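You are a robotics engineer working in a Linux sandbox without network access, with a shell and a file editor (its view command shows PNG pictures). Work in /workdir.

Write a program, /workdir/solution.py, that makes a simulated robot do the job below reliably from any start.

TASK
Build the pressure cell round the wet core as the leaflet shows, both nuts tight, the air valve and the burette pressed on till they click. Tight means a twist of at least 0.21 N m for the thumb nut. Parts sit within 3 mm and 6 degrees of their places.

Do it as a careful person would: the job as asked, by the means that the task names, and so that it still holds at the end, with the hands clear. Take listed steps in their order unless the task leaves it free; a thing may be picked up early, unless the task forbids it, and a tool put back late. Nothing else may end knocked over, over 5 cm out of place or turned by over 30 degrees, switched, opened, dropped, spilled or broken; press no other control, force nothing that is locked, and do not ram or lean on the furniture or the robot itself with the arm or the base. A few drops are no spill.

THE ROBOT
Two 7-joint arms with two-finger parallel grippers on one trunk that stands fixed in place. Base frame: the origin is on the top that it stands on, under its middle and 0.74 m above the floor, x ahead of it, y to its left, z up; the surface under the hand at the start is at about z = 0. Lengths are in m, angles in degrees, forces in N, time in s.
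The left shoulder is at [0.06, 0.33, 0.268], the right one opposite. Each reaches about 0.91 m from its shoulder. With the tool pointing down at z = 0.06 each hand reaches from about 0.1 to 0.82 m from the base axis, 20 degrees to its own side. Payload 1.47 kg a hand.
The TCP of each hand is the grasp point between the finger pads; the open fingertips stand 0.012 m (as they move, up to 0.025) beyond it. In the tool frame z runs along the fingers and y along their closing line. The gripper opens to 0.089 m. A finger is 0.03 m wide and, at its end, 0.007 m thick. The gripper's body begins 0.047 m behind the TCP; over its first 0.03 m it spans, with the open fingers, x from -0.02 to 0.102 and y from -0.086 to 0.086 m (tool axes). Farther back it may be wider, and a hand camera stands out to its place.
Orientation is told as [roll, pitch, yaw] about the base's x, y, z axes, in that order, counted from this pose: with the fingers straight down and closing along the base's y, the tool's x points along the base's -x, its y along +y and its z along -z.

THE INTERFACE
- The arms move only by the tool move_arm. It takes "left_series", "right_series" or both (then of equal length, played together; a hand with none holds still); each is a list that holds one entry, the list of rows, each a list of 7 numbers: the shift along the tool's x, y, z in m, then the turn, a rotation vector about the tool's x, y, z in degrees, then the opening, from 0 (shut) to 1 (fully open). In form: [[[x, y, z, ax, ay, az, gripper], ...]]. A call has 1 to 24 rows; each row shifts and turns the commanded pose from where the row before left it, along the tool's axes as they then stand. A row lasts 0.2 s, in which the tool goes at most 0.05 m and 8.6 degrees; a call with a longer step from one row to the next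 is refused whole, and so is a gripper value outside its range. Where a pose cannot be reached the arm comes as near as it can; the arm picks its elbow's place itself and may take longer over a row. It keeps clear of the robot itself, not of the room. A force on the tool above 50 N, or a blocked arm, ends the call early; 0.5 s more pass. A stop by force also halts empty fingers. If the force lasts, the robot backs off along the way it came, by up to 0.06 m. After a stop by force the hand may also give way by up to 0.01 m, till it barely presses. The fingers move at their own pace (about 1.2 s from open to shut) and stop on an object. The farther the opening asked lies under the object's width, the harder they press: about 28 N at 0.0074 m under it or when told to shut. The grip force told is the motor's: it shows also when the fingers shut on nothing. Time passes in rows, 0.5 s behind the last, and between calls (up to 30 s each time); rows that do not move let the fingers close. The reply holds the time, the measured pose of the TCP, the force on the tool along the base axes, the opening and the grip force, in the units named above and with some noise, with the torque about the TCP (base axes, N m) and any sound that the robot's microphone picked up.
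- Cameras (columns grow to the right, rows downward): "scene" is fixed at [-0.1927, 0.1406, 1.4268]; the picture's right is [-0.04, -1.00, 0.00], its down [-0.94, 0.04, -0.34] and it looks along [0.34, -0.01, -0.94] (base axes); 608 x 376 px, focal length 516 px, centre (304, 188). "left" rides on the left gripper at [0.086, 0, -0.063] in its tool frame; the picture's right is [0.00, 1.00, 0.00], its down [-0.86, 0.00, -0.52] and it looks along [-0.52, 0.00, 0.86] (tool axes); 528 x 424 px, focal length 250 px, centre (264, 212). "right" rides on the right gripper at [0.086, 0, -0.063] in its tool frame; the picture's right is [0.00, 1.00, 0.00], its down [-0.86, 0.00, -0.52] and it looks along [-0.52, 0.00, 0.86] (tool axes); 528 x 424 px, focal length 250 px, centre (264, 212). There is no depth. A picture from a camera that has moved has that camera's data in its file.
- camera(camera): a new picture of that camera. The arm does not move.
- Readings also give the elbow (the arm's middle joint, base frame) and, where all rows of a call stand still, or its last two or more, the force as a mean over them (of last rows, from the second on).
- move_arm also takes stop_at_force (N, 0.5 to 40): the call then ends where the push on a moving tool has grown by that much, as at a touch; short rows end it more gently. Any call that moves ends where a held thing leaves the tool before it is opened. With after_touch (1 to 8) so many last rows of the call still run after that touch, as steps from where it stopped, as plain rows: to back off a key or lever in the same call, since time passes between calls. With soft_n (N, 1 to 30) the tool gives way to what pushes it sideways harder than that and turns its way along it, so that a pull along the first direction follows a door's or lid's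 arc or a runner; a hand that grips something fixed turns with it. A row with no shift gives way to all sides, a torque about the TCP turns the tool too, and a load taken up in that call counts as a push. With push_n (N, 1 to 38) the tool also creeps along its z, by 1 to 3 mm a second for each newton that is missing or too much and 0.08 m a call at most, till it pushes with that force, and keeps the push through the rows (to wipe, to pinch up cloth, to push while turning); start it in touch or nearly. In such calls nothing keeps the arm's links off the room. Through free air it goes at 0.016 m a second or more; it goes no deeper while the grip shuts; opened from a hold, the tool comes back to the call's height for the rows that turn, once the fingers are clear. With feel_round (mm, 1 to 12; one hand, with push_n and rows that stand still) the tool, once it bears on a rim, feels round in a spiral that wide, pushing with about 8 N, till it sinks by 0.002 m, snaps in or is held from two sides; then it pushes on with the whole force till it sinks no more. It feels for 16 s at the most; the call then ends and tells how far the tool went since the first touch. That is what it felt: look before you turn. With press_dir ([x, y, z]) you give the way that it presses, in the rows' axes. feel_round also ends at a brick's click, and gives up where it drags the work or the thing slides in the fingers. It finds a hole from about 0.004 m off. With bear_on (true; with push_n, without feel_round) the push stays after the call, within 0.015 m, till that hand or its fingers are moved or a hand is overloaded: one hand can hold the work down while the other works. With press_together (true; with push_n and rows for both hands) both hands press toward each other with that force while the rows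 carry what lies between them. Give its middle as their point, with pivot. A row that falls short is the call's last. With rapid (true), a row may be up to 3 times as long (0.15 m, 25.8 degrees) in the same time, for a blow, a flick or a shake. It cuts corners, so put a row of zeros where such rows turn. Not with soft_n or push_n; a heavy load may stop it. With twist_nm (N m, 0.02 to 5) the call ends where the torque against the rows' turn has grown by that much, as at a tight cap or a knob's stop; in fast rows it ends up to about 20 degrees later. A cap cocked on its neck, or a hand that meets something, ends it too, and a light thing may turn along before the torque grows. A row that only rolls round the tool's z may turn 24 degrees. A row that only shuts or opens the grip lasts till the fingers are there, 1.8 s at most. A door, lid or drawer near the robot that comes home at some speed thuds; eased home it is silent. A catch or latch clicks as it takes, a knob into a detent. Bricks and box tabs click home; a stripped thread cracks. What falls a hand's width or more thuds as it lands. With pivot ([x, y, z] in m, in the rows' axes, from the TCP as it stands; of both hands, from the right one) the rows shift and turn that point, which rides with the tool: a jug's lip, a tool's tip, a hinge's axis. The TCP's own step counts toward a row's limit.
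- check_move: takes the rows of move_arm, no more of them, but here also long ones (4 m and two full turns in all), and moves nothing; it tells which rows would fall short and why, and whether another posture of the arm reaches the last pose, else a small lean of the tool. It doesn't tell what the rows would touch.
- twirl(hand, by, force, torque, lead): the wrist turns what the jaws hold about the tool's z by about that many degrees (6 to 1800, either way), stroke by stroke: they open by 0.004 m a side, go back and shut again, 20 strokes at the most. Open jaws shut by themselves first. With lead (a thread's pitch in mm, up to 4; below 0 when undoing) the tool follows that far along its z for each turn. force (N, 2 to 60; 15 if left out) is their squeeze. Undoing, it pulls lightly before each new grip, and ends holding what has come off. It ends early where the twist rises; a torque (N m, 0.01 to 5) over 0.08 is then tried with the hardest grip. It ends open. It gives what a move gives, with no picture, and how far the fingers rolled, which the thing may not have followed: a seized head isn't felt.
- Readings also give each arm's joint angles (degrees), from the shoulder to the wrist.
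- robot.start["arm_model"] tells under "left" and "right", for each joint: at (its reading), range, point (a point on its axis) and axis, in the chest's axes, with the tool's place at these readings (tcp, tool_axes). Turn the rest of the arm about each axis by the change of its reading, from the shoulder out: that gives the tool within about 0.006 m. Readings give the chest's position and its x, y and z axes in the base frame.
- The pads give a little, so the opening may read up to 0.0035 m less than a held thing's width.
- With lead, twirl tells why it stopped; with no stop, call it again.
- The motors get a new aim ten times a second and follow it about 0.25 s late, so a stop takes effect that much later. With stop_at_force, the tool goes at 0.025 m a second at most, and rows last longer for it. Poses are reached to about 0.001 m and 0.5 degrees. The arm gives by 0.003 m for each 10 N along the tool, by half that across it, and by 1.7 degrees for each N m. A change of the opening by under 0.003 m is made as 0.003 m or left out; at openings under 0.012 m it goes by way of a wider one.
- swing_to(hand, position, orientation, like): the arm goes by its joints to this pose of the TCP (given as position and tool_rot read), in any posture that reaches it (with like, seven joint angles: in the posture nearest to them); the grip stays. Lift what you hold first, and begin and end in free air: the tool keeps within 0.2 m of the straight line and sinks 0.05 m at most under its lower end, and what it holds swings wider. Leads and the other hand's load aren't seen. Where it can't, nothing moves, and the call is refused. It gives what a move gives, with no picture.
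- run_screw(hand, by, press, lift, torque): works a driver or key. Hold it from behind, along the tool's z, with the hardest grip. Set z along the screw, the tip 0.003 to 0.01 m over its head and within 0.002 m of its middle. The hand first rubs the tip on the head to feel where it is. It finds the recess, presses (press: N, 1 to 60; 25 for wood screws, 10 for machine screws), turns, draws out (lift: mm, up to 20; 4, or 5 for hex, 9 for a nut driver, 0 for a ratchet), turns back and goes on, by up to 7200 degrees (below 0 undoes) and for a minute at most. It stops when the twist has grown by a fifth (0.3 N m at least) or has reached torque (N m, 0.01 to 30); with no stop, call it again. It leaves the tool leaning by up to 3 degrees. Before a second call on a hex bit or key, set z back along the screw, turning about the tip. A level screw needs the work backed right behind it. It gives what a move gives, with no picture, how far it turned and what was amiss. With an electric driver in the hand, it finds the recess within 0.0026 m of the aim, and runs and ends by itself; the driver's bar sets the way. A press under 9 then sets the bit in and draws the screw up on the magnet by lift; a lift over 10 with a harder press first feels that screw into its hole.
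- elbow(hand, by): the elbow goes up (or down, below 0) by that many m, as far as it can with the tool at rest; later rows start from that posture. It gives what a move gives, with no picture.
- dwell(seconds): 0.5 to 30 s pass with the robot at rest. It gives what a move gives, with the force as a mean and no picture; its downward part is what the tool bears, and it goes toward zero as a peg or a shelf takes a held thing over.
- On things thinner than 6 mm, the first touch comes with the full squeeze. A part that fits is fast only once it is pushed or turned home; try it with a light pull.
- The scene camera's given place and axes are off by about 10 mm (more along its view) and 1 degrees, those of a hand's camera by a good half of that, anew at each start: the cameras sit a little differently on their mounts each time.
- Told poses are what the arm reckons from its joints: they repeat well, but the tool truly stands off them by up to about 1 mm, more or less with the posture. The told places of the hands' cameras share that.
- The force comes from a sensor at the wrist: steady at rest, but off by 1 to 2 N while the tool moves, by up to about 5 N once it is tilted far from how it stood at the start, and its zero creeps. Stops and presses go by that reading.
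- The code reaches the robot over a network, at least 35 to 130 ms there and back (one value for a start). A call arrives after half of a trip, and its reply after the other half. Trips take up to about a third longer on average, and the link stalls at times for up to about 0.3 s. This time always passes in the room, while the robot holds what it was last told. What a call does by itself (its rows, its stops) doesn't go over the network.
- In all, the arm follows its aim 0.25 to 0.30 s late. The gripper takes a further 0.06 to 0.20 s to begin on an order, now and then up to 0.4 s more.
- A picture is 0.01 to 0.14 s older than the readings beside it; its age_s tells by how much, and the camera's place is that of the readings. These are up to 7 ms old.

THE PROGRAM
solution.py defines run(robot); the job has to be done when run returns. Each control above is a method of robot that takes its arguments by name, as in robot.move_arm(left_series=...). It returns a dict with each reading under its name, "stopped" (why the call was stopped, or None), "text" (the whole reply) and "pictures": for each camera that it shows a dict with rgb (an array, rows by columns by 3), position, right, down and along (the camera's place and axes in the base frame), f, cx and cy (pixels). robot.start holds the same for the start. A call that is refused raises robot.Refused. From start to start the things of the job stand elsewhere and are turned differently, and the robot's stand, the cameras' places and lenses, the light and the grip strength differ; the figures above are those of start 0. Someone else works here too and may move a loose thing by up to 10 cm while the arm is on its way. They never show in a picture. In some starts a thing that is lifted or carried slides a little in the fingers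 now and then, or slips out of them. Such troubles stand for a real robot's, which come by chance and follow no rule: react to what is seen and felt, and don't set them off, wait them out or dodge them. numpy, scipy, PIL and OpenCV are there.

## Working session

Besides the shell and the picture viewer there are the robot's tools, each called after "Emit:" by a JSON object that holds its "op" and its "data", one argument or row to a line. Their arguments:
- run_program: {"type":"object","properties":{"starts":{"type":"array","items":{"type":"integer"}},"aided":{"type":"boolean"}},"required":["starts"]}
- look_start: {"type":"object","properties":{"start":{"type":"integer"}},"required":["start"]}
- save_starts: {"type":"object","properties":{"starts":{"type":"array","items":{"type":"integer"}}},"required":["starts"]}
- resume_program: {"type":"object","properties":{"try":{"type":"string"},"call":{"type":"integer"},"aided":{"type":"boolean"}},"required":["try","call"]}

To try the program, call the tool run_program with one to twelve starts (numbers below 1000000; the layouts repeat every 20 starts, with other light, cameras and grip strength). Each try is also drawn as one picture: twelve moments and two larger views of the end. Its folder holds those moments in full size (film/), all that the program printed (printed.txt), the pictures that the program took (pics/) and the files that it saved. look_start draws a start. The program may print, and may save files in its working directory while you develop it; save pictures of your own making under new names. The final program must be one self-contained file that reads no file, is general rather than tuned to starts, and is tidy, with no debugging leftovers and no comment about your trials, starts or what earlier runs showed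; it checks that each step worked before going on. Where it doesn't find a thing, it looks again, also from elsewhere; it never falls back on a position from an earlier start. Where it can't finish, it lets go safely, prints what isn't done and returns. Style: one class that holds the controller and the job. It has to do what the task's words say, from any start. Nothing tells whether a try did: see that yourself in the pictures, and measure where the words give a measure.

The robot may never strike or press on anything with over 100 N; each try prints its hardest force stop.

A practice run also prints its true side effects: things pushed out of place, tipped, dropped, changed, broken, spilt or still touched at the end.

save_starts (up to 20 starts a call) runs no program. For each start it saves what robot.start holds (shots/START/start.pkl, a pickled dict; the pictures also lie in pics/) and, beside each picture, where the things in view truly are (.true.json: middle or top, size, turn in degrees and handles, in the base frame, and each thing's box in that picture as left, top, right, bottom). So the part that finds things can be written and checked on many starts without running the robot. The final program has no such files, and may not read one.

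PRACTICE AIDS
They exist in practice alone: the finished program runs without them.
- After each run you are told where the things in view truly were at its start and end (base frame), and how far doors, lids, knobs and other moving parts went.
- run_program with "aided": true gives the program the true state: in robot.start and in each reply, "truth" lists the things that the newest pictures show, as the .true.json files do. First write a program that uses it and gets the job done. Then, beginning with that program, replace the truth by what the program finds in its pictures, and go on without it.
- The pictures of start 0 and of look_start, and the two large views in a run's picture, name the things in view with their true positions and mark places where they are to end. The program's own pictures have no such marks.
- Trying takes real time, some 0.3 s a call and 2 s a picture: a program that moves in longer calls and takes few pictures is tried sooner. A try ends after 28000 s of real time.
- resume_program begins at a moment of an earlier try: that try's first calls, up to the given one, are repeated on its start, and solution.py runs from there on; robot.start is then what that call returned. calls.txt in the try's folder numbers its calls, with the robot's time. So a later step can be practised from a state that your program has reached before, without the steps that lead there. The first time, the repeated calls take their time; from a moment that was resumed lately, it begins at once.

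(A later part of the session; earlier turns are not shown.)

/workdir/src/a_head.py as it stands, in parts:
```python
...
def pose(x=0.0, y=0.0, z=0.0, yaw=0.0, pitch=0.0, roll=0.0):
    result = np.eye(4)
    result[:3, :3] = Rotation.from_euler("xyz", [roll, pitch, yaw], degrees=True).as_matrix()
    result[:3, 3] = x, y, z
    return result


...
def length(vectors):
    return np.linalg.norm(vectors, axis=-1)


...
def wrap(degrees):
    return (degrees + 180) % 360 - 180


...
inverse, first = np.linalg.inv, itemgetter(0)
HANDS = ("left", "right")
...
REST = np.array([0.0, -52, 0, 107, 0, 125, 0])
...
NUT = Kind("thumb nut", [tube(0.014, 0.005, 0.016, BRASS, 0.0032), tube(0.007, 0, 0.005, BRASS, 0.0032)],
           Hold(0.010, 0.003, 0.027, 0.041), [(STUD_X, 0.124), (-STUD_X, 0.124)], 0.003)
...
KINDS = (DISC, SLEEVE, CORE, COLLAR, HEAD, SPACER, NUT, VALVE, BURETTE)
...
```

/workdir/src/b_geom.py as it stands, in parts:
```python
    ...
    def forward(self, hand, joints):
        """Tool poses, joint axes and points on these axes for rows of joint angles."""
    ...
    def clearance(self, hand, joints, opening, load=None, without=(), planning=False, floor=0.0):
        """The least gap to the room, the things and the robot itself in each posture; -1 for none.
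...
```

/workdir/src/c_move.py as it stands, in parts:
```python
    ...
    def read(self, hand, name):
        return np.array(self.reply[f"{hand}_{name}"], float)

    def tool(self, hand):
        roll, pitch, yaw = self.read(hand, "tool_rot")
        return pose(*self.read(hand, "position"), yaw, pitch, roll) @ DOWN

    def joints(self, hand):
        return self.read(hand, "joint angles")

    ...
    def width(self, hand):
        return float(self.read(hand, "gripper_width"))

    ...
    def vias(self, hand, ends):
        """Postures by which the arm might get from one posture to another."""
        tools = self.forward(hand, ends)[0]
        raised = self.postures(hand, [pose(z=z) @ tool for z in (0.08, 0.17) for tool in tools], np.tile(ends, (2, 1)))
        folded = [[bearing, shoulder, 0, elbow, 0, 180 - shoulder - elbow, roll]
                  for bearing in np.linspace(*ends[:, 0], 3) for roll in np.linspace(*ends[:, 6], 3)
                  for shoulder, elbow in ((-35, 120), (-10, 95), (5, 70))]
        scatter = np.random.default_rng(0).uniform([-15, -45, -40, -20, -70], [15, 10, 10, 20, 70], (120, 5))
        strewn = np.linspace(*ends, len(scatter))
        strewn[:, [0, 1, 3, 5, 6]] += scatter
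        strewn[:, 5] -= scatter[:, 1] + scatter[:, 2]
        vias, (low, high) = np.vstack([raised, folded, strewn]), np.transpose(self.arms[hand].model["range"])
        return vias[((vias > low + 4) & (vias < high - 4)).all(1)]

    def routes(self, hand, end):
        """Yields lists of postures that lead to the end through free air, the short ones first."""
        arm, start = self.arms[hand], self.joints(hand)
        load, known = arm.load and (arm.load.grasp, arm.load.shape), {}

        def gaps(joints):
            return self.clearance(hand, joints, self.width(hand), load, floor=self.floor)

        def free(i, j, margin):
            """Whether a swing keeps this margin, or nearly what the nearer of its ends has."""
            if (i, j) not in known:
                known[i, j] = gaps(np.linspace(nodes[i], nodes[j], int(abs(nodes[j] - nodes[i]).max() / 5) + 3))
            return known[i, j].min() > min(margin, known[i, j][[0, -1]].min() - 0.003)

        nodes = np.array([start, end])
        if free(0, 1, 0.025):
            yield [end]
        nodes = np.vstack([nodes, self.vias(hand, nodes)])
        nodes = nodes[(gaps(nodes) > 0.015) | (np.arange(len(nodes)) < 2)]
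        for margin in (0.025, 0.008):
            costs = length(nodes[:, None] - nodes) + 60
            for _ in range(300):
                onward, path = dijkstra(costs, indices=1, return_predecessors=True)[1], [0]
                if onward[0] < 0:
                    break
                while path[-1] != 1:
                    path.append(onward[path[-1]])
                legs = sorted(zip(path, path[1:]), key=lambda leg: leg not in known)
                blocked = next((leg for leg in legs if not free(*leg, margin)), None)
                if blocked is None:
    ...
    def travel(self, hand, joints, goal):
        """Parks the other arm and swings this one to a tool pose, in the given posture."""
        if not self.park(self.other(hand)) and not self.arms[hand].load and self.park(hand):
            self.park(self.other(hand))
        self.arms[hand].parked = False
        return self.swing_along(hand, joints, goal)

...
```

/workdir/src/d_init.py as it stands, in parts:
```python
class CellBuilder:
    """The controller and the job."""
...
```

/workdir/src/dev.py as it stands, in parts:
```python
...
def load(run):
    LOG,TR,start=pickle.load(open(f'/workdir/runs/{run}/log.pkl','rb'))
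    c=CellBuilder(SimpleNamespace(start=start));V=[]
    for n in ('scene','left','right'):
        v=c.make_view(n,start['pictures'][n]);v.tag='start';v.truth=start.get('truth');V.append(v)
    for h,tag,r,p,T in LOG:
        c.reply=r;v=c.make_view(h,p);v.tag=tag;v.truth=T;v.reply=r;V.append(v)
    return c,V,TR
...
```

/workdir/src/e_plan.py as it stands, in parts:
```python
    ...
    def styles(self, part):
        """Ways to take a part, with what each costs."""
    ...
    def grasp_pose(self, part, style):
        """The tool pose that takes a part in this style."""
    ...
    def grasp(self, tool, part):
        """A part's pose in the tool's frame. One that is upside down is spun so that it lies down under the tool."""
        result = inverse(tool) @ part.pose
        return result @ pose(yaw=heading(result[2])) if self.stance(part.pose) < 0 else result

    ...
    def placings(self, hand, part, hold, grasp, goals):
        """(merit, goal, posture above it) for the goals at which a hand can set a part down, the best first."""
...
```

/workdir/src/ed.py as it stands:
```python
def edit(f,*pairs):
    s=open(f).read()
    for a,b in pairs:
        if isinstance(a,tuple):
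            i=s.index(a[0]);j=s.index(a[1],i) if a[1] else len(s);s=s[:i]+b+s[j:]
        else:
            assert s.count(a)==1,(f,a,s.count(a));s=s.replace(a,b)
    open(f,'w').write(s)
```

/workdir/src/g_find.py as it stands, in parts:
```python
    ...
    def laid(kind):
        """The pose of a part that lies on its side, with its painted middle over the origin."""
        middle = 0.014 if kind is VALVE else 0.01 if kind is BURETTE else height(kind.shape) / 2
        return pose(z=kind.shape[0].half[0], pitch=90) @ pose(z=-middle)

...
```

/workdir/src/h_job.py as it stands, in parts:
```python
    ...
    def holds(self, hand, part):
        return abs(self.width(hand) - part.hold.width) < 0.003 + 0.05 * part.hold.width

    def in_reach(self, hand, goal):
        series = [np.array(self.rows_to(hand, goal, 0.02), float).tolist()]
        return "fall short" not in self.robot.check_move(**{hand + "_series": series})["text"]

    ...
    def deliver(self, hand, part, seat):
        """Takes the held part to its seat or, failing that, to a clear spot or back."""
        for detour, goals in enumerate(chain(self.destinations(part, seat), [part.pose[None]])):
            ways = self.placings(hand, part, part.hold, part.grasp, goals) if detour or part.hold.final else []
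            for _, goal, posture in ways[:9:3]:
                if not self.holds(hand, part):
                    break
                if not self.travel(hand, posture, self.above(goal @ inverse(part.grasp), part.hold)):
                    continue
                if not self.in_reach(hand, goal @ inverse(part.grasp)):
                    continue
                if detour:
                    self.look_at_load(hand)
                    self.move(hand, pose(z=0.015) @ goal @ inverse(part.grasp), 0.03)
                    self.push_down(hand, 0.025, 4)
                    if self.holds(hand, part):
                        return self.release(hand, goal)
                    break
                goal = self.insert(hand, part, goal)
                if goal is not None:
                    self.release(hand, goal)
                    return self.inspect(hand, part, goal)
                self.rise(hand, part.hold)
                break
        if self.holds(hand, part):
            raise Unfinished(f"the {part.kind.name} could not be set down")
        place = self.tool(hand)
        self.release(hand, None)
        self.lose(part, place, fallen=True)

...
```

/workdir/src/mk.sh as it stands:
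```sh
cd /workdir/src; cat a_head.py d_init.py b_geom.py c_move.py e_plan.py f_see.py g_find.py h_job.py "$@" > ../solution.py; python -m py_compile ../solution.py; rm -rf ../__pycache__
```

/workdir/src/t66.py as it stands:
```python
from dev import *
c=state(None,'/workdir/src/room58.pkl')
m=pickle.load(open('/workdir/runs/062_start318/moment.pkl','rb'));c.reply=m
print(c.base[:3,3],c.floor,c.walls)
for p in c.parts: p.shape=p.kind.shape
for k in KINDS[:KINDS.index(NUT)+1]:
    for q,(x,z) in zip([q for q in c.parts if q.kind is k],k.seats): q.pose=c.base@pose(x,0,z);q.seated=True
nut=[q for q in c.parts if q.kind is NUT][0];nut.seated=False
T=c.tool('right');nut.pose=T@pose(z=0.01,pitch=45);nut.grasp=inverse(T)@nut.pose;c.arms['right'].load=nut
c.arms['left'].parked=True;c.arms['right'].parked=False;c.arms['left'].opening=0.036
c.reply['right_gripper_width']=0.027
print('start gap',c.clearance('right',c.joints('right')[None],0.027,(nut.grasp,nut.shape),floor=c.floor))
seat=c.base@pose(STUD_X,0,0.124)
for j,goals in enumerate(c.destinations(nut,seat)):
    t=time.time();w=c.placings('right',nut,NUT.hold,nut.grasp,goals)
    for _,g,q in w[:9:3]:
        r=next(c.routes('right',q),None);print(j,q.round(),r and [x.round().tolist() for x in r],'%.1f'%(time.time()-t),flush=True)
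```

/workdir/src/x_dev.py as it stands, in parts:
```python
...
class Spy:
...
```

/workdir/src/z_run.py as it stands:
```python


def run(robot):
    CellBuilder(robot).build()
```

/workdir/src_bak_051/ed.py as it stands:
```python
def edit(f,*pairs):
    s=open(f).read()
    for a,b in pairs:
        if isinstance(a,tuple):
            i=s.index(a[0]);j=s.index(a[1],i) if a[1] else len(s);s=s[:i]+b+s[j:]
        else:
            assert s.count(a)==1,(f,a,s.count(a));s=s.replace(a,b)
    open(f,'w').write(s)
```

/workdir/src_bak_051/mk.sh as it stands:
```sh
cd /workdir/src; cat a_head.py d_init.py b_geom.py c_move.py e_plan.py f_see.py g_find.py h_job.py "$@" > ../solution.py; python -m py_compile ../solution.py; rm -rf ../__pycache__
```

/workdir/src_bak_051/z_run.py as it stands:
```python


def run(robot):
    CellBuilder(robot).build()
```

```bash
cd /workdir/src; python - <<'E'
s=open('t66.py').read()
s=s.replace("T=c.tool('right');nut.pose=T@pose(z=0.01,pitch=45);nut.grasp=inverse(T)@nut.pose;c.arms['right'].load=nut","""T=c.tool('right');best=[]
for yaw in np.arange(0,360,2.):
    nut.pose=pose(yaw=yaw)@c.laid(NUT)
    for st in c.styles(nut):
        G=c.grasp_pose(nut,st);best.append((abs(G[:3,:3]-T[:3,:3]).max(),yaw,st,G))
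best.sort(key=first)
for b in best[:4]: print(b[:3])
e,yaw,st,G=next(b for b in best if b[0]<0.03 and abs(wrap(b[1]-203))<30)
nut.pose=pose(*(T-G)[:2,3])@pose(yaw=yaw)@c.laid(NUT);nut.hold=st.hold;nut.grasp=c.grasp(c.grasp_pose(nut,st),nut);c.arms['right'].load=nut;print(nut.pose,st)""").replace("c.placings('right',nut,NUT.hold","c.placings('right',nut,nut.hold").replace("    for _,g,q","    print(j,len(goals),len(w))\n    for _,g,q")
open('t66.py','w').write(s)
E
python t66.py
```

```text
[0.343  0.1809 0.    ] 0.15 [(array([0., 1.]), np.float64(0.7960000038146973)), (array([ 0.53 , -0.848]), np.float64(0.593174883931975)), (array([ 0.7089, -0.7053]), np.float64(0.548057669224735)), (array([0.9998, 0.02  ]), np.float64(1.0002799717959527)), (array([0.7303, 0.6832]), np.float64(1.0140878467736008))]
(np.float64(0.003897051982765243), np.float64(202.0), Style(hold=Hold(pinch=0.01, low=0.002, width=0.027, wide=0.041, wall=0, final=True, shut=0), yaw=0, tilt=45, aside=0))
(np.float64(0.0038970519827655203), np.float64(22.0), Style(hold=Hold(pinch=0.01, low=0.002, width=0.027, wide=0.041, wall=0, final=True, shut=0), yaw=180, tilt=45, aside=0))
(np.float64(0.029562467286892213), np.float64(204.0), Style(hold=Hold(pinch=0.01, low=0.002, width=0.027, wide=0.041, wall=0, final=True, shut=0), yaw=0, tilt=45, aside=0))
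(np.float64(0.029562467286892713), np.float64(24.0), Style(hold=Hold(pinch=0.01, low=0.002, width=0.027, wide=0.041, wall=0, final=True, shut=0), yaw=180, tilt=45, aside=0))
[[-0.      0.3746 -0.9272 -0.1045]
 [-0.     -0.9272 -0.3746 -0.0957]
 [-1.      0.      0.      0.014 ]
 [ 0.      0.      0.      1.    ]] Style(hold=Hold(pinch=0.01, low=0.002, width=0.027, wide=0.041, wall=0, final=True, shut=0), yaw=0, tilt=45, aside=0)
start gap [0.0527]
0 24 13
0 [ 52.  -1.   0. 130.  64.  39.  79.] None 3.9
0 [ 75.   1.   0. 128. -61.  44. -76.] None 8.2
0 [ 60.  -6.   0. 138. -73.  11. -97.] None 12.7
1 72 0
2 48 13
2 [ 68.  47.   0.  67. -50.  48.  82.] None 2.9
2 [ 52.  46.   0.  68.  50.  47. -82.] None 7.8
2 [ 72.  59.   0.  44. -47.  68.  87.] None 11.2
3 72 13
3 [ 68.  47.   0.  67. -50.  48.  82.] None 3.2
3 [ 52.  46.   0.  68.  50.  47. -82.] None 7.3
3 [ 72.  59.   0.  44. -47.  68.  87.] None 11.1
```

```bash
cd /workdir/src; python - <<'E'
from ed import edit
edit('c_move.py',("for shoulder, elbow in ((-35, 120), (-10, 95), (5, 70))]","for shoulder, elbow in (REST[[1, 3]], (-35, 120), (-10, 95), (5, 70))]"))
E
python t66.py | tail -14; cat >> t66.py <<'E'
q0=c.joints('right');c.arms['right'].load=None;c.reply=dict(c.reply);c.reply['right_joint angles']=REST+[15,0,0,0,0,0,0]
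print([x.round().tolist() for x in next(c.routes('right',q0))])
E
python t66.py | tail -1
```

```text
start gap [0.0527]
0 24 13
0 [ 52.  -1.   0. 130.  64.  39.  79.] None 4.1
0 [ 75.   1.   0. 128. -61.  44. -76.] None 9.7
0 [ 60.  -6.   0. 138. -73.  11. -97.] [[103.0, -52.0, 0.0, 107.0, 0.0, 125.0, 143.0], [60.0, -6.0, 0.0, 138.0, -73.0, 11.0, -97.0]] 14.8
1 72 0
2 48 13
2 [ 68.  47.   0.  67. -50.  48.  82.] None 3.8
2 [ 52.  46.   0.  68.  50.  47. -82.] None 8.9
2 [ 72.  59.   0.  44. -47.  68.  87.] None 12.6
3 72 13
3 [ 68.  47.   0.  67. -50.  48.  82.] None 3.5
3 [ 52.  46.   0.  68.  50.  47. -82.] None 8.4
3 [ 72.  59.   0.  44. -47.  68.  87.] None 12.1
[[136.0, -31.0, 8.0, 108.0, -29.0, 130.0, 98.0], [145.0, -11.0, 9.0, 139.0, -31.0, 86.0, 143.0]]
```

```bash
cd /workdir/src; grep -n "walls" *_*.py | grep -v "^x_\|^t"; sed -n '/def map_table/,/def /p' g_find.py; python - <<'E'
s=open('t66.py').read().split("seat=c.base")[0]
exec(s)
L=(nut.grasp,nut.shape)
for sh,el,w in ((-52,107,125),(-35,120,95),(-31,108,130),(-30,130,80),(-20,140,60),(-15,150,45),(-25,125,110)):
  print(sh,el,w)
  for roll in (143,80,0,-80):
    J=np.array([[b,sh,0,el,0,w,roll] for b in range(150,30,-10)],float)
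    g=c.clearance('right',J,0.027,L,floor=0.15);W=c.walls;c.walls=[];g2=c.clearance('right',J,0.027,L,floor=0.15);c.walls=W
    print(' ',roll,(g*1000).round().astype(int),(g2*1000).round().astype(int))
E
```

```text
b_geom.py:181:        for normal, offset in self.walls:
d_init.py:21:        self.walls, self.views = [], []
g_find.py:109:        """Notes where the table shows, and takes its far edges for walls."""
g_find.py:123:        self.walls = [(normal, normal @ corner) for normal, corner in zip(normals, corners)
    def map_table(self, views):
        """Notes where the table shows, and takes its far edges for walls."""
        seen = np.zeros(GROUND.shape[:2], np.uint8)
        for view in views:
            shown = self.sample(view, view.paints, GROUND) == TABLE
            seen |= cv2.morphologyEx(shown.astype(np.uint8), cv2.MORPH_OPEN, np.ones((5, 5)))
        _, labels, stats, _ = cv2.connectedComponentsWithStats(seen)
        seen &= stats[labels, 4] * CELL ** 2 > 0.01
        if seen.any():
            self.table = cv2.fillConvexPoly(0 * seen, cv2.convexHull(cv2.findNonZero(seen)), 1) > 0
        free = [GROUND[seen > 0][:, :2]] + [view.balls[:, :2] + side * view.balls[:, 3:]
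                                            for view in views for side in product((-0.7, 0.7), repeat=2)]
        corners = cv2.approxPolyDP(cv2.convexHull(np.vstack(free).astype(np.float32)), 0.005, True)[:, 0]
        sides = np.roll(corners, -1, 0) - corners
        normals = sides[:, ::-1] * [1, -1] / length(sides)[:, None]
        self.walls = [(normal, normal @ corner) for normal, corner in zip(normals, corners)
                      if -75 < heading(normal) < 115]

    def survey(self, places):
[0.343  0.1809 0.    ] 0.15 [(array([0., 1.]), np.float64(0.7960000038146973)), (array([ 0.53 , -0.848]), np.float64(0.593174883931975)), (array([ 0.7089, -0.7053]), np.float64(0.548057669224735)), (array([0.9998, 0.02  ]), np.float64(1.0002799717959527)), (array([0.7303, 0.6832]), np.float64(1.0140878467736008))]
(np.float64(0.003897051982765243), np.float64(202.0), Style(hold=Hold(pinch=0.01, low=0.002, width=0.027, wide=0.041, wall=0, final=True, shut=0), yaw=0, tilt=45, aside=0))
(np.float64(0.0038970519827655203), np.float64(22.0), Style(hold=Hold(pinch=0.01, low=0.002, width=0.027, wide=0.041, wall=0, final=True, shut=0), yaw=180, tilt=45, aside=0))
(np.float64(0.029562467286892213), np.float64(204.0), Style(hold=Hold(pinch=0.01, low=0.002, width=0.027, wide=0.041, wall=0, final=True, shut=0), yaw=0, tilt=45, aside=0))
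(np.float64(0.029562467286892713), np.float64(24.0), Style(hold=Hold(pinch=0.01, low=0.002, width=0.027, wide=0.041, wall=0, final=True, shut=0), yaw=180, tilt=45, aside=0))
[[-0.      0.3746 -0.9272 -0.1045]
 [-0.     -0.9272 -0.3746 -0.0957]
 [-1.      0.      0.      0.014 ]
 [ 0.      0.      0.      1.    ]] Style(hold=Hold(pinch=0.01, low=0.002, width=0.027, wide=0.041, wall=0, final=True, shut=0), yaw=0, tilt=45, aside=0)
start gap [0.0527]
-52 107 125
  143 [ 35  29  22  15  15  21  27  38  54  76 103 134] [163 163 163 160 155 154 149 153 163 163 163 163]
  80 [ 35  29  22  15  15  21  27  38  54  76 103 134] [149 139 135 140 148 146 146 155 163 163 163 163]
  0 [ 35  29  22  15  15  21  27  38  54  76 103 134] [163 163 143 117 100  92  95 113 141 163 163 163]
  -80 [ 35  29  22  15  15  21  27  38  54  76 103 134] [163 163 163 159 149 145 146 148 139 138 146 162]
-35 120 95
  143 [ 90  85  78  34  -7 -16   0  53  98 111 126 144] [137 104  78  34  -7 -16   0  53  98 145 163 147]
  80 [ 90  85  31 -17  -1 -24   6  43  90 111 126 136] [137  85  31 -17  -1 -24   6  43  90 140 163 149]
  0 [ 90  85  78  35  -3 -21  -6  41  90 111 126 144] [137 104  78  35  -3 -21  -6  41  90 140 163 145]
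  -80 [ 90  85  78  38   2 -21  -9 -12  40  94 126 144] [137 104  78  38   2 -21  -9 -12  40  94 147 146]
-31 108 130
  143 [103  99  77  45   3 -13   7  53 103 120 131 147] [137 103  77  45   3 -13   7  53 103 150 161 161]
  80 [103  87  64  45   3 -13   7  53 103 120 131 144] [121  87  64  45   3 -13   7  53 103 141 161 161]
  0 [103  99  77  45   3 -13   7  53 103 120 131 147] [137 103  77  45   3 -13   7  53 103 145 160 160]
  -80 [103  99  77  45   3 -13   7  53  63  89 124 147] [137 103  77  45   3 -13   7  53  63  89 124 161]
-30 130 80
  143 [107  94  55  29 -22 -54  -6  47 100 122 133  88] [138  94  55  29 -22 -54  -6  47 100 149 139  88]
  80 [107  94  49  -8 -24 -54 -14  43  97 122 128  97] [138  94  49  -8 -24 -54 -14  43  97 149 128  97]
  0 [107  94  55  29 -24 -54 -14  43 100 122 133  91] [138  94  55  29 -24 -54 -14  43 100 149 142  91]
  -80 [107  94  55  29 -20 -54 -23  -7  54 114 133  93] [138  94  55  29 -20 -54 -23  -7  54 114 144  93]
-20 140 60
  143 [ 77  77  45   2 -13 -38  -7  53  69  55  64  39] [ 77  77  45   2 -13 -38  -7  53  69  55  64  39]
  80 [ 77  77  45   2 -13 -38 -12  49  73  55  65   6] [ 77  77  45   2 -13 -38 -12  49  73  55  65   6]
  0 [ 77  77  45   2 -13 -38  -8  51  70  55  65  41] [ 77  77  45   2 -13 -38  -8  51  70  55  65  41]
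  -80 [ 77  77  45   2 -15 -41   0  18  70  55  68  43] [ 77  77  45   2 -15 -41   0  18  70  55  68  43]
-15 150 45
  143 [ -3  -3  -3 -10 -12 -50 -10  -3  -3  -9  -3  -3] [ -3  -3  -3 -10 -12 -50 -10  -3  -3  -9  -3  -3]
  80 [ -3  -3  -3 -10 -12 -50 -14  -3  -3  -9  -3 -22] [ -3  -3  -3 -10 -12 -50 -14  -3  -3  -9  -3 -22]
  0 [ -3  -3  -3 -10 -17 -50 -14  -3  -3  -3  -3  -3] [ -3  -3  -3 -10 -17 -50 -14  -3  -3  -3  -3  -3]
  -80 [ -3  -3  -3 -10 -19 -50 -10  -3  -3 -10  -3  -3] [ -3  -3  -3 -10 -19 -50 -10  -3  -3 -10  -3  -3]
-25 125 110
  143 [125  94  47   9 -10 -52  -2  53 103 133 139 121] [136  94  47   9 -10 -52  -2  53 103 139 139 121]
  80 [125  78  33   7 -10 -52  -2  48  91 133 119 108] [127  78  33   7 -10 -52  -2  48  91 137 119 108]
  0 [125  94  47   9 -10 -52  -2  55  94 133 141 108] [136  94  47   9 -10 -52  -2  55  94 136 141 108]
  -80 [125  94  47   9 -10 -52  -2   6  39  85 133 125] [136  94  47   9 -10 -52  -2   6  39  85 133 125]
```

```bash
cd /workdir/src; python - <<'E'
from ed import edit
edit('c_move.py',("(REST[[1, 3]], (-35, 120), (-10, 95), (5, 70))]","((-44, 105), (-35, 120), (-10, 95), (5, 70))]"))
E
python t66.py | tail -14; nproc; uptime
```

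```text
0 24 13
0 [ 52.  -1.   0. 130.  64.  39.  79.] None 4.1
0 [ 75.   1.   0. 128. -61.  44. -76.] None 9.5
0 [ 60.  -6.   0. 138. -73.  11. -97.] None 15.2
1 72 0
2 48 13
2 [ 68.  47.   0.  67. -50.  48.  82.] None 3.7
2 [ 52.  46.   0.  68.  50.  47. -82.] None 9.2
2 [ 72.  59.   0.  44. -47.  68.  87.] None 13.1
3 72 13
3 [ 68.  47.   0.  67. -50.  48.  82.] None 3.8
3 [ 52.  46.   0.  68.  50.  47. -82.] None 8.6
3 [ 72.  59.   0.  44. -47.  68.  87.] None 12.4
[[136.0, -31.0, 8.0, 108.0, -29.0, 130.0, 98.0], [145.0, -11.0, 9.0, 139.0, -31.0, 86.0, 143.0]]
2
 05:21:38 up 20:04,  0 users,  load average: 0.75, 0.40, 0.23
```

```bash
cd /workdir/src; python - <<'E'
from ed import edit
edit('c_move.py',("""        for margin in (0.025, 0.008):
            costs = length(nodes[:, None] - nodes) + 60
""","""        for margin, among in product((0.025, 0.008), (nodes, nodes[:36])):
            costs = length(among[:, None] - among) + 60
"""),('''"""Yields lists of postures that lead to the end through free air, the short ones first."""''',
'''"""Yields lists of postures that lead to the end through free air, the short ones first.

        A way round the robot's stand is long, so the raised and folded postures are also searched on their own.
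        """'''))
E
python t66.py | tail -14; sed -n '/def routes/,/def park/p' c_move.py
```

```text
0 24 13
0 [ 52.  -1.   0. 130.  64.  39.  79.] [[145.0, -44.0, 0.0, 105.0, 0.0, 119.0, 143.0], [52.0, -35.0, 0.0, 120.0, 0.0, 95.0, 111.0], [52.0, -1.0, 0.0, 130.0, 64.0, 39.0, 79.0]] 4.9
0 [ 75.   1.   0. 128. -61.  44. -76.] [[145.0, -35.0, 0.0, 120.0, 0.0, 95.0, 143.0], [75.0, -44.0, 0.0, 105.0, 0.0, 119.0, 33.0], [75.0, 1.0, 0.0, 128.0, -61.0, 44.0, -76.0]] 10.7
0 [ 60.  -6.   0. 138. -73.  11. -97.] [[145.0, -35.0, 0.0, 120.0, 0.0, 95.0, 143.0], [60.0, -44.0, 0.0, 105.0, 0.0, 119.0, 23.0], [60.0, -6.0, 0.0, 138.0, -73.0, 11.0, -97.0]] 17.0
1 72 0
2 48 13
2 [ 68.  47.   0.  67. -50.  48.  82.] None 5.2
2 [ 52.  46.   0.  68.  50.  47. -82.] [[145.0, -44.0, 0.0, 105.0, 0.0, 119.0, 143.0], [52.0, -44.0, 0.0, 105.0, 0.0, 119.0, 31.0], [52.0, 46.0, 0.0, 68.0, 50.0, 47.0, -82.0]] 11.6
2 [ 72.  59.   0.  44. -47.  68.  87.] None 16.8
3 72 13
3 [ 68.  47.   0.  67. -50.  48.  82.] None 5.7
3 [ 52.  46.   0.  68.  50.  47. -82.] [[145.0, -44.0, 0.0, 105.0, 0.0, 119.0, 143.0], [52.0, -44.0, 0.0, 105.0, 0.0, 119.0, 31.0], [52.0, 46.0, 0.0, 68.0, 50.0, 47.0, -82.0]] 11.9
3 [ 72.  59.   0.  44. -47.  68.  87.] None 17.2
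[[136.0, -31.0, 8.0, 108.0, -29.0, 130.0, 98.0], [145.0, -11.0, 9.0, 139.0, -31.0, 86.0, 143.0]]
    def routes(self, hand, end):
        """Yields lists of postures that lead to the end through free air, the short ones first.

        A way round the robot's stand is long, so the raised and folded postures are also searched on their own.
        """
        arm, start = self.arms[hand], self.joints(hand)
        load, known = arm.load and (arm.load.grasp, arm.load.shape), {}

        def gaps(joints):
            return self.clearance(hand, joints, self.width(hand), load, floor=self.floor)

        def free(i, j, margin):
            """Whether a swing keeps this margin, or nearly what the nearer of its ends has."""
            if (i, j) not in known:
                known[i, j] = gaps(np.linspace(nodes[i], nodes[j], int(abs(nodes[j] - nodes[i]).max() / 5) + 3))
            return known[i, j].min() > min(margin, known[i, j][[0, -1]].min() - 0.003)

        nodes = np.array([start, end])
        if free(0, 1, 0.025):
            yield [end]
        nodes = np.vstack([nodes, self.vias(hand, nodes)])
        nodes = nodes[(gaps(nodes) > 0.015) | (np.arange(len(nodes)) < 2)]
        for margin, among in product((0.025, 0.008), (nodes, nodes[:36])):
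            costs = length(among[:, None] - among) + 60
            for _ in range(300):
                onward, path = dijkstra(costs, indices=1, return_predecessors=True)[1], [0]
                if onward[0] < 0:
                    break
                while path[-1] != 1:
                    path.append(onward[path[-1]])
                legs = sorted(zip(path, path[1:]), key=lambda leg: leg not in known)
                blocked = next((leg for leg in legs if not free(*leg, margin)), None)
                if blocked is None:
                    yield list(nodes[path[1:]])
                i, j = blocked or legs[0]
                costs[i, j] = costs[j, i] = np.inf

    def swing_along(self, hand, joints, goal=None):
        """Swings the arm to a posture through free air; False where no way is found or the arm is stopped."""
        if self.bumps >= MOST_BUMPS:
            return False
        for route in islice(self.routes(hand, joints), 3):
            before, vias = self.joints(hand), []
            for start, end in zip([before] + route, route):
                vias += list(np.linspace(start, end, int(abs(end - start)[0] / 70) + 2)[1:])
            if all(self.swing(hand, via) for via in vias[:-1]) and self.swing(hand, joints, goal):
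                return True
            if abs(self.joints(hand) - before).max() > 1:
                break
        return False

    def park(self, hand):
```

```bash
cd /workdir; python - <<'E'
import glob,os,cv2,json,numpy as np
d='runs/061_start294'
L=[l.split() for l in open(d+'/calls.txt') if l[0].isdigit()]
cams=[int(l[0]) for l in L if l[3]=='camera']
pics=[p for p in sorted(glob.glob(d+'/pics/*.png')) if not os.path.basename(p).startswith('000')]
m=dict(zip(cams,pics))
ims=[]
for c in (99,104,106,234,422,426,428,458):
    im=cv2.imread(m[c])[(200 if c!=458 else 80):(380 if c!=458 else 260),210:410];im=(255*(im/255.)**0.6).astype(np.uint8);im=cv2.resize(im,(400,360),interpolation=cv2.INTER_CUBIC);cv2.putText(im,str(c),(3,20),0,0.7,(0,255,255),2);ims.append(im)
    print(c,json.load(open(m[c][:-4]+'.json')))
cv2.imwrite('v/a.png',np.vstack([np.hstack(ims[:4]),np.hstack(ims[4:])]))
E
```

```text
99 {'position': [0.2299, 0.1799, 0.0975], 'right': [-0.2588, 0.9659, 0.003], 'down': [0.8285, 0.2204, 0.5147], 'along': [0.4965, 0.1357, -0.8573], 'f': 249.6, 'cx': 264.0, 'cy': 212.0, 'age_s': 0.018}
104 {'position': [0.1892, 0.1561, 0.2673], 'right': [1.0, -0.0036, 0.001], 'down': [-0.0037, -0.858, 0.5137], 'along': [-0.0011, -0.5137, -0.858], 'f': 249.6, 'cx': 264.0, 'cy': 212.0, 'age_s': 0.025}
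106 {'position': [0.189, 0.1568, 0.1391], 'right': [1.0, -0.0011, 0.0009], 'down': [-0.0014, -0.8637, 0.5041], 'along': [0.0002, -0.5041, -0.8637], 'f': 249.6, 'cx': 264.0, 'cy': 212.0, 'age_s': 0.022}
234 {'position': [0.1882, 0.1563, 0.1406], 'right': [1.0, -0.0018, 0.0058], 'down': [-0.0045, -0.8651, 0.5016], 'along': [0.0042, -0.5016, -0.8651], 'f': 249.6, 'cx': 264.0, 'cy': 212.0, 'age_s': 0.038}
422 {'position': [0.3135, 0.1631, 0.0977], 'right': [1.0, 0.0012, -0.0032], 'down': [0.0027, -0.8568, 0.5157], 'along': [-0.0021, -0.5157, -0.8568], 'f': 249.6, 'cx': 264.0, 'cy': 212.0, 'age_s': 0.05}
426 {'position': [0.1889, 0.1577, 0.2677], 'right': [1.0, 0.0001, -0.0035], 'down': [0.0019, -0.8573, 0.5148], 'along': [-0.003, -0.5148, -0.8573], 'f': 249.6, 'cx': 264.0, 'cy': 212.0, 'age_s': 0.037}
428 {'position': [0.1893, 0.1576, 0.145], 'right': [1.0, 0.0005, -0.0033], 'down': [0.0022, -0.8575, 0.5144], 'along': [-0.0026, -0.5144, -0.8575], 'f': 249.6, 'cx': 264.0, 'cy': 212.0, 'age_s': 0.05}
458 {'position': [0.1891, 0.1558, 0.2708], 'right': [1.0, -0.0005, -0.0029], 'down': [0.0009, -0.8738, 0.4863], 'along': [-0.0027, -0.4863, -0.8738], 'f': 249.6, 'cx': 264.0, 'cy': 212.0, 'age_s': 0.021}
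```

View /workdir/v/a.png

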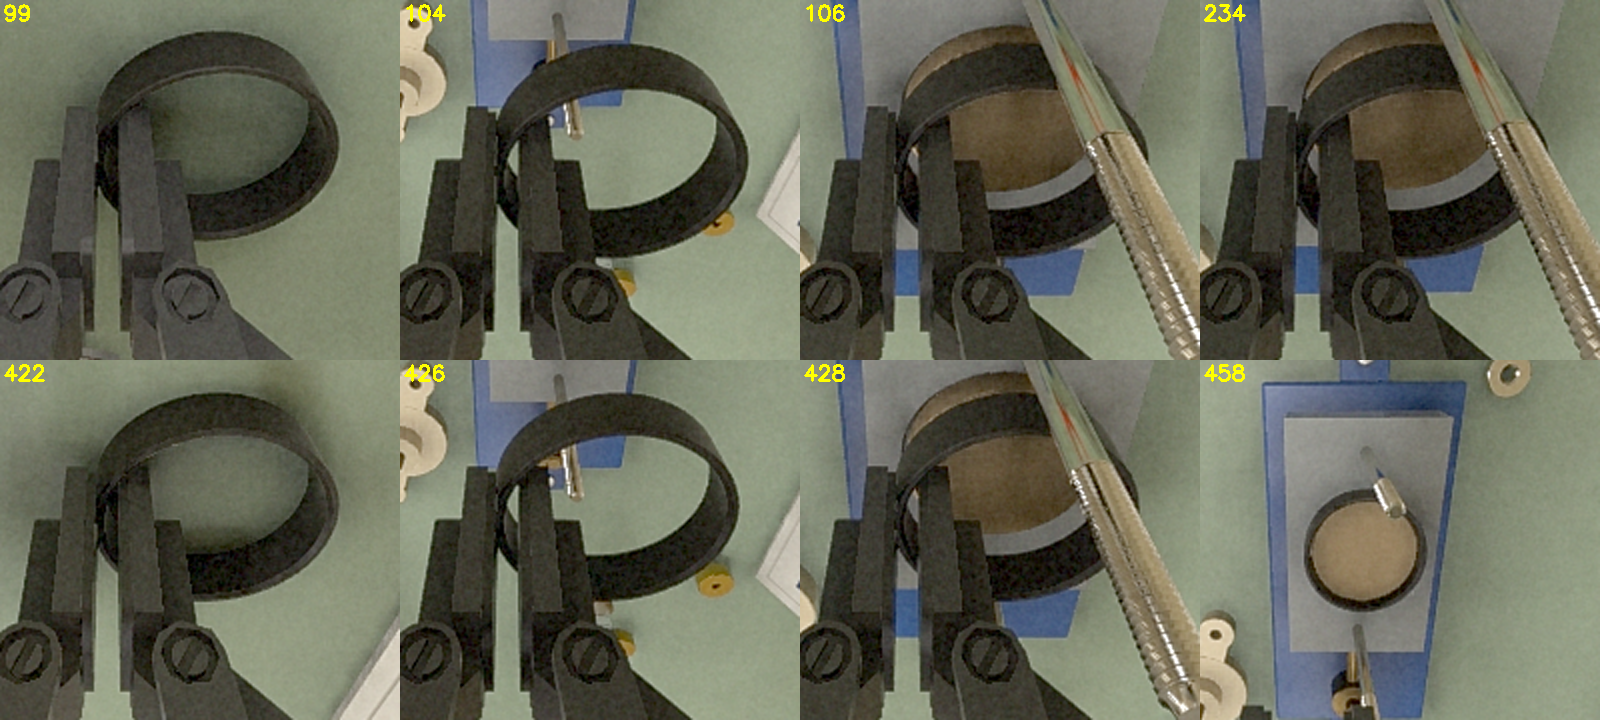

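```bash
cd /workdir/src; cp x_exp.py old/x_exp_060.py; python - <<'E'
from ed import edit
edit('h_job.py',("""                if not self.in_reach(hand, goal @ inverse(part.grasp)):
                    continue
                if detour:""","""                if not (self.holds(hand, part) and self.in_reach(hand, goal @ inverse(part.grasp))):
                    continue
                if detour:"""))
E
cat > x_exp.py <<'E'

def run(robot):
    robot=Spy(robot);st=pickle.load(open('/workdir/src/room58.pkl','rb'));c=CellBuilder.__new__(CellBuilder);K={k.name:k for k in KINDS}
    parts=[SimpleNamespace(**dict(dict(fallen=False,askew=False,reach=None)|p,kind=K[p['kind']],shape=K[p['kind']].shape,hold=K[p['kind']].hold)) for p in st.pop('parts')]
    c.bumps=0;vars(c).update(st,robot=robot,parts=parts,views=[]);c.reply=robot.start;c.bumps=0
    for k in KINDS[:KINDS.index(NUT)+1]:
        for q,(x,z) in zip([q for q in c.parts if q.kind is k],k.seats): q.pose=c.base@pose(x,0,z);q.seated=True
    for h in HANDS: c.arms[h].aim=c.tool(h);c.arms[h].opening=c.width(h);c.arms[h].parked=h=='left'
    sw=c.swing
    def swing(h,j,g=None):
        r=sw(h,j,g);print('swing',h,j.round(),r,c.joints(h).round(),c.reply['stopped']);return r
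    c.swing=swing;q0=c.joints('right')
    for q in ([52,-1,0,130,64,39,79.],q0,[75,1,0,128,-61,44,-76.]):
        q=np.array(q);print('travel',c.travel('right',q,c.forward('right',q[None])[0][0]))
E
sh mk.sh x_dev.py x_exp.py
```

```text
(no output)
```

Emit:
{"op": "resume_program", "data": {
  "try": "061_start318",
  "call": 344
}}

```text
start 318: the program ran to its end; ended at 559 s after 11 calls; force stops 0; side effects: none; picture: runs/063_start318/film.png
truly, at the start (base frame, m): porous disc middle [0.388, 0.414, 0.006], turned -11.0 degrees; seal sleeve middle [0.604, 0.294, 0.008], turned 143.0 degrees; wet core middle [0.28, 0.385, 0.025], turned -45.0 degrees; seal collar middle [0.516, 0.244, 0.007], turned -106.0 degrees; cell head middle [0.22, 0.27, 0.018], turned 61.0 degrees; spacer middle [0.075, -0.017, 0.005], turned -75.0 degrees; spacer middle [0.193, 0.01, 0.005], turned 119.0 degrees; air valve middle [0.431, 0.179, 0.011], turned -148.0 degrees; burette middle [0.247, -0.016, 0.064], turned 169.0 degrees; thumb nut middle [0.269, -0.213, 0.008], turned -180.0 degrees; thumb nut middle [0.156, 0.074, 0.008], turned -95.0 degrees; leaflet middle [0.527, -0.03, 0.133], turned -143.0 degrees
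truly, at the end (base frame, m): seal sleeve middle [0.344, 0.181, 0.042], turned 8.0 degrees; wet core middle [0.344, 0.181, 0.066], turned -75.0 degrees; seal collar middle [0.344, 0.18, 0.089], turned -105.0 degrees; cell head middle [0.343, 0.181, 0.114], turned 45.0 degrees; spacer middle [0.376, 0.213, 0.113], turned -159.0 degrees; spacer middle [0.309, 0.148, 0.113], turned 111.0 degrees; air valve middle [0.431, 0.179, 0.011], turned -148.0 degrees; burette middle [0.247, -0.016, 0.064], turned 169.0 degrees; thumb nut middle [0.31, 0.147, 0.132], turned -78.0 degrees; leaflet middle [0.527, -0.03, 0.133], turned -143.0 degrees
swing right [145. -35.   0. 120.   0.  95. 143.] True [139. -35.   4. 120.   2.  95. 140.] None
swing right [ 99. -40.   0. 112.   0. 107. 127.] True [ 93. -40.   3. 113.   2. 107. 124.] None
swing right [ 52. -44.   0. 105.   0. 119. 111.] True [ 54. -44.  -1. 105.  -0. 119. 112.] None
swing right [ 52.  -1.   0. 130.  64.  39.  79.] True [ 51.  -1.   1. 130.  64.  39.  79.] None
travel True
swing right [ 51. -35.   0. 120.   0.  95. 111.] True [ 53. -35.  -1. 120.  -0.  95. 112.] None
swing right [ 98. -40.   0. 112.   0. 107. 127.] True [ 92. -40.   3. 112.   2. 107. 124.] None
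swing right [145. -44.   0. 105.   0. 119. 143.] True [136. -44.   3. 105.   2. 119. 138.] None
swing right [145. -11.   9. 139. -31.  86. 143.] True [144. -10.   9. 138. -30.  86. 143.] None
travel True
swing right [144. -35.   0. 120.   0.  95. 143.] True [138. -35.   4. 120.   2.  95. 140.] None
swing right [ 75. -44.   0. 105.   0. 119.  33.] True [ 72. -44.   1. 105.   1. 119.  31.] None
swing right [ 75.   1.   0. 128. -61.  44. -76.] True [ 74.   1.   1. 128. -60.  44. -76.] None
travel True
```

```bash
cd /workdir; cp src/old/solution_061.py solution.py
```

```text
(no output)
```

```bash
cd /workdir/src; sh mk.sh z_run.py; cp ../solution.py old/solution_064.py; awk 'length>120' ../solution.py; diff old/solution_061.py ../solution.py; ls /workdir/runs | grep -E "start3[0-9][0-9]"
```

```text
509c509
<                   for shoulder, elbow in ((-35, 120), (-10, 95), (5, 70))]
---
>                   for shoulder, elbow in ((-44, 105), (-35, 120), (-10, 95), (5, 70))]
518c518,521
<         """Yields lists of postures that lead to the end through free air, the short ones first."""
---
>         """Yields lists of postures that lead to the end through free air, the short ones first.
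> 
>         A way round the robot's stand is long, so the raised and folded postures are also searched on their own.
>         """
536,537c539,540
<         for margin in (0.025, 0.008):
<             costs = length(nodes[:, None] - nodes) + 60
---
>         for margin, among in product((0.025, 0.008), (nodes, nodes[:36])):
>             costs = length(among[:, None] - among) + 60
1328c1331
<                 if not self.in_reach(hand, goal @ inverse(part.grasp)):
---
>                 if not (self.holds(hand, part) and self.in_reach(hand, goal @ inverse(part.grasp))):
054_start300
054_start316
054_start320
055_start316
061_start318
062_start318
063_start318
```

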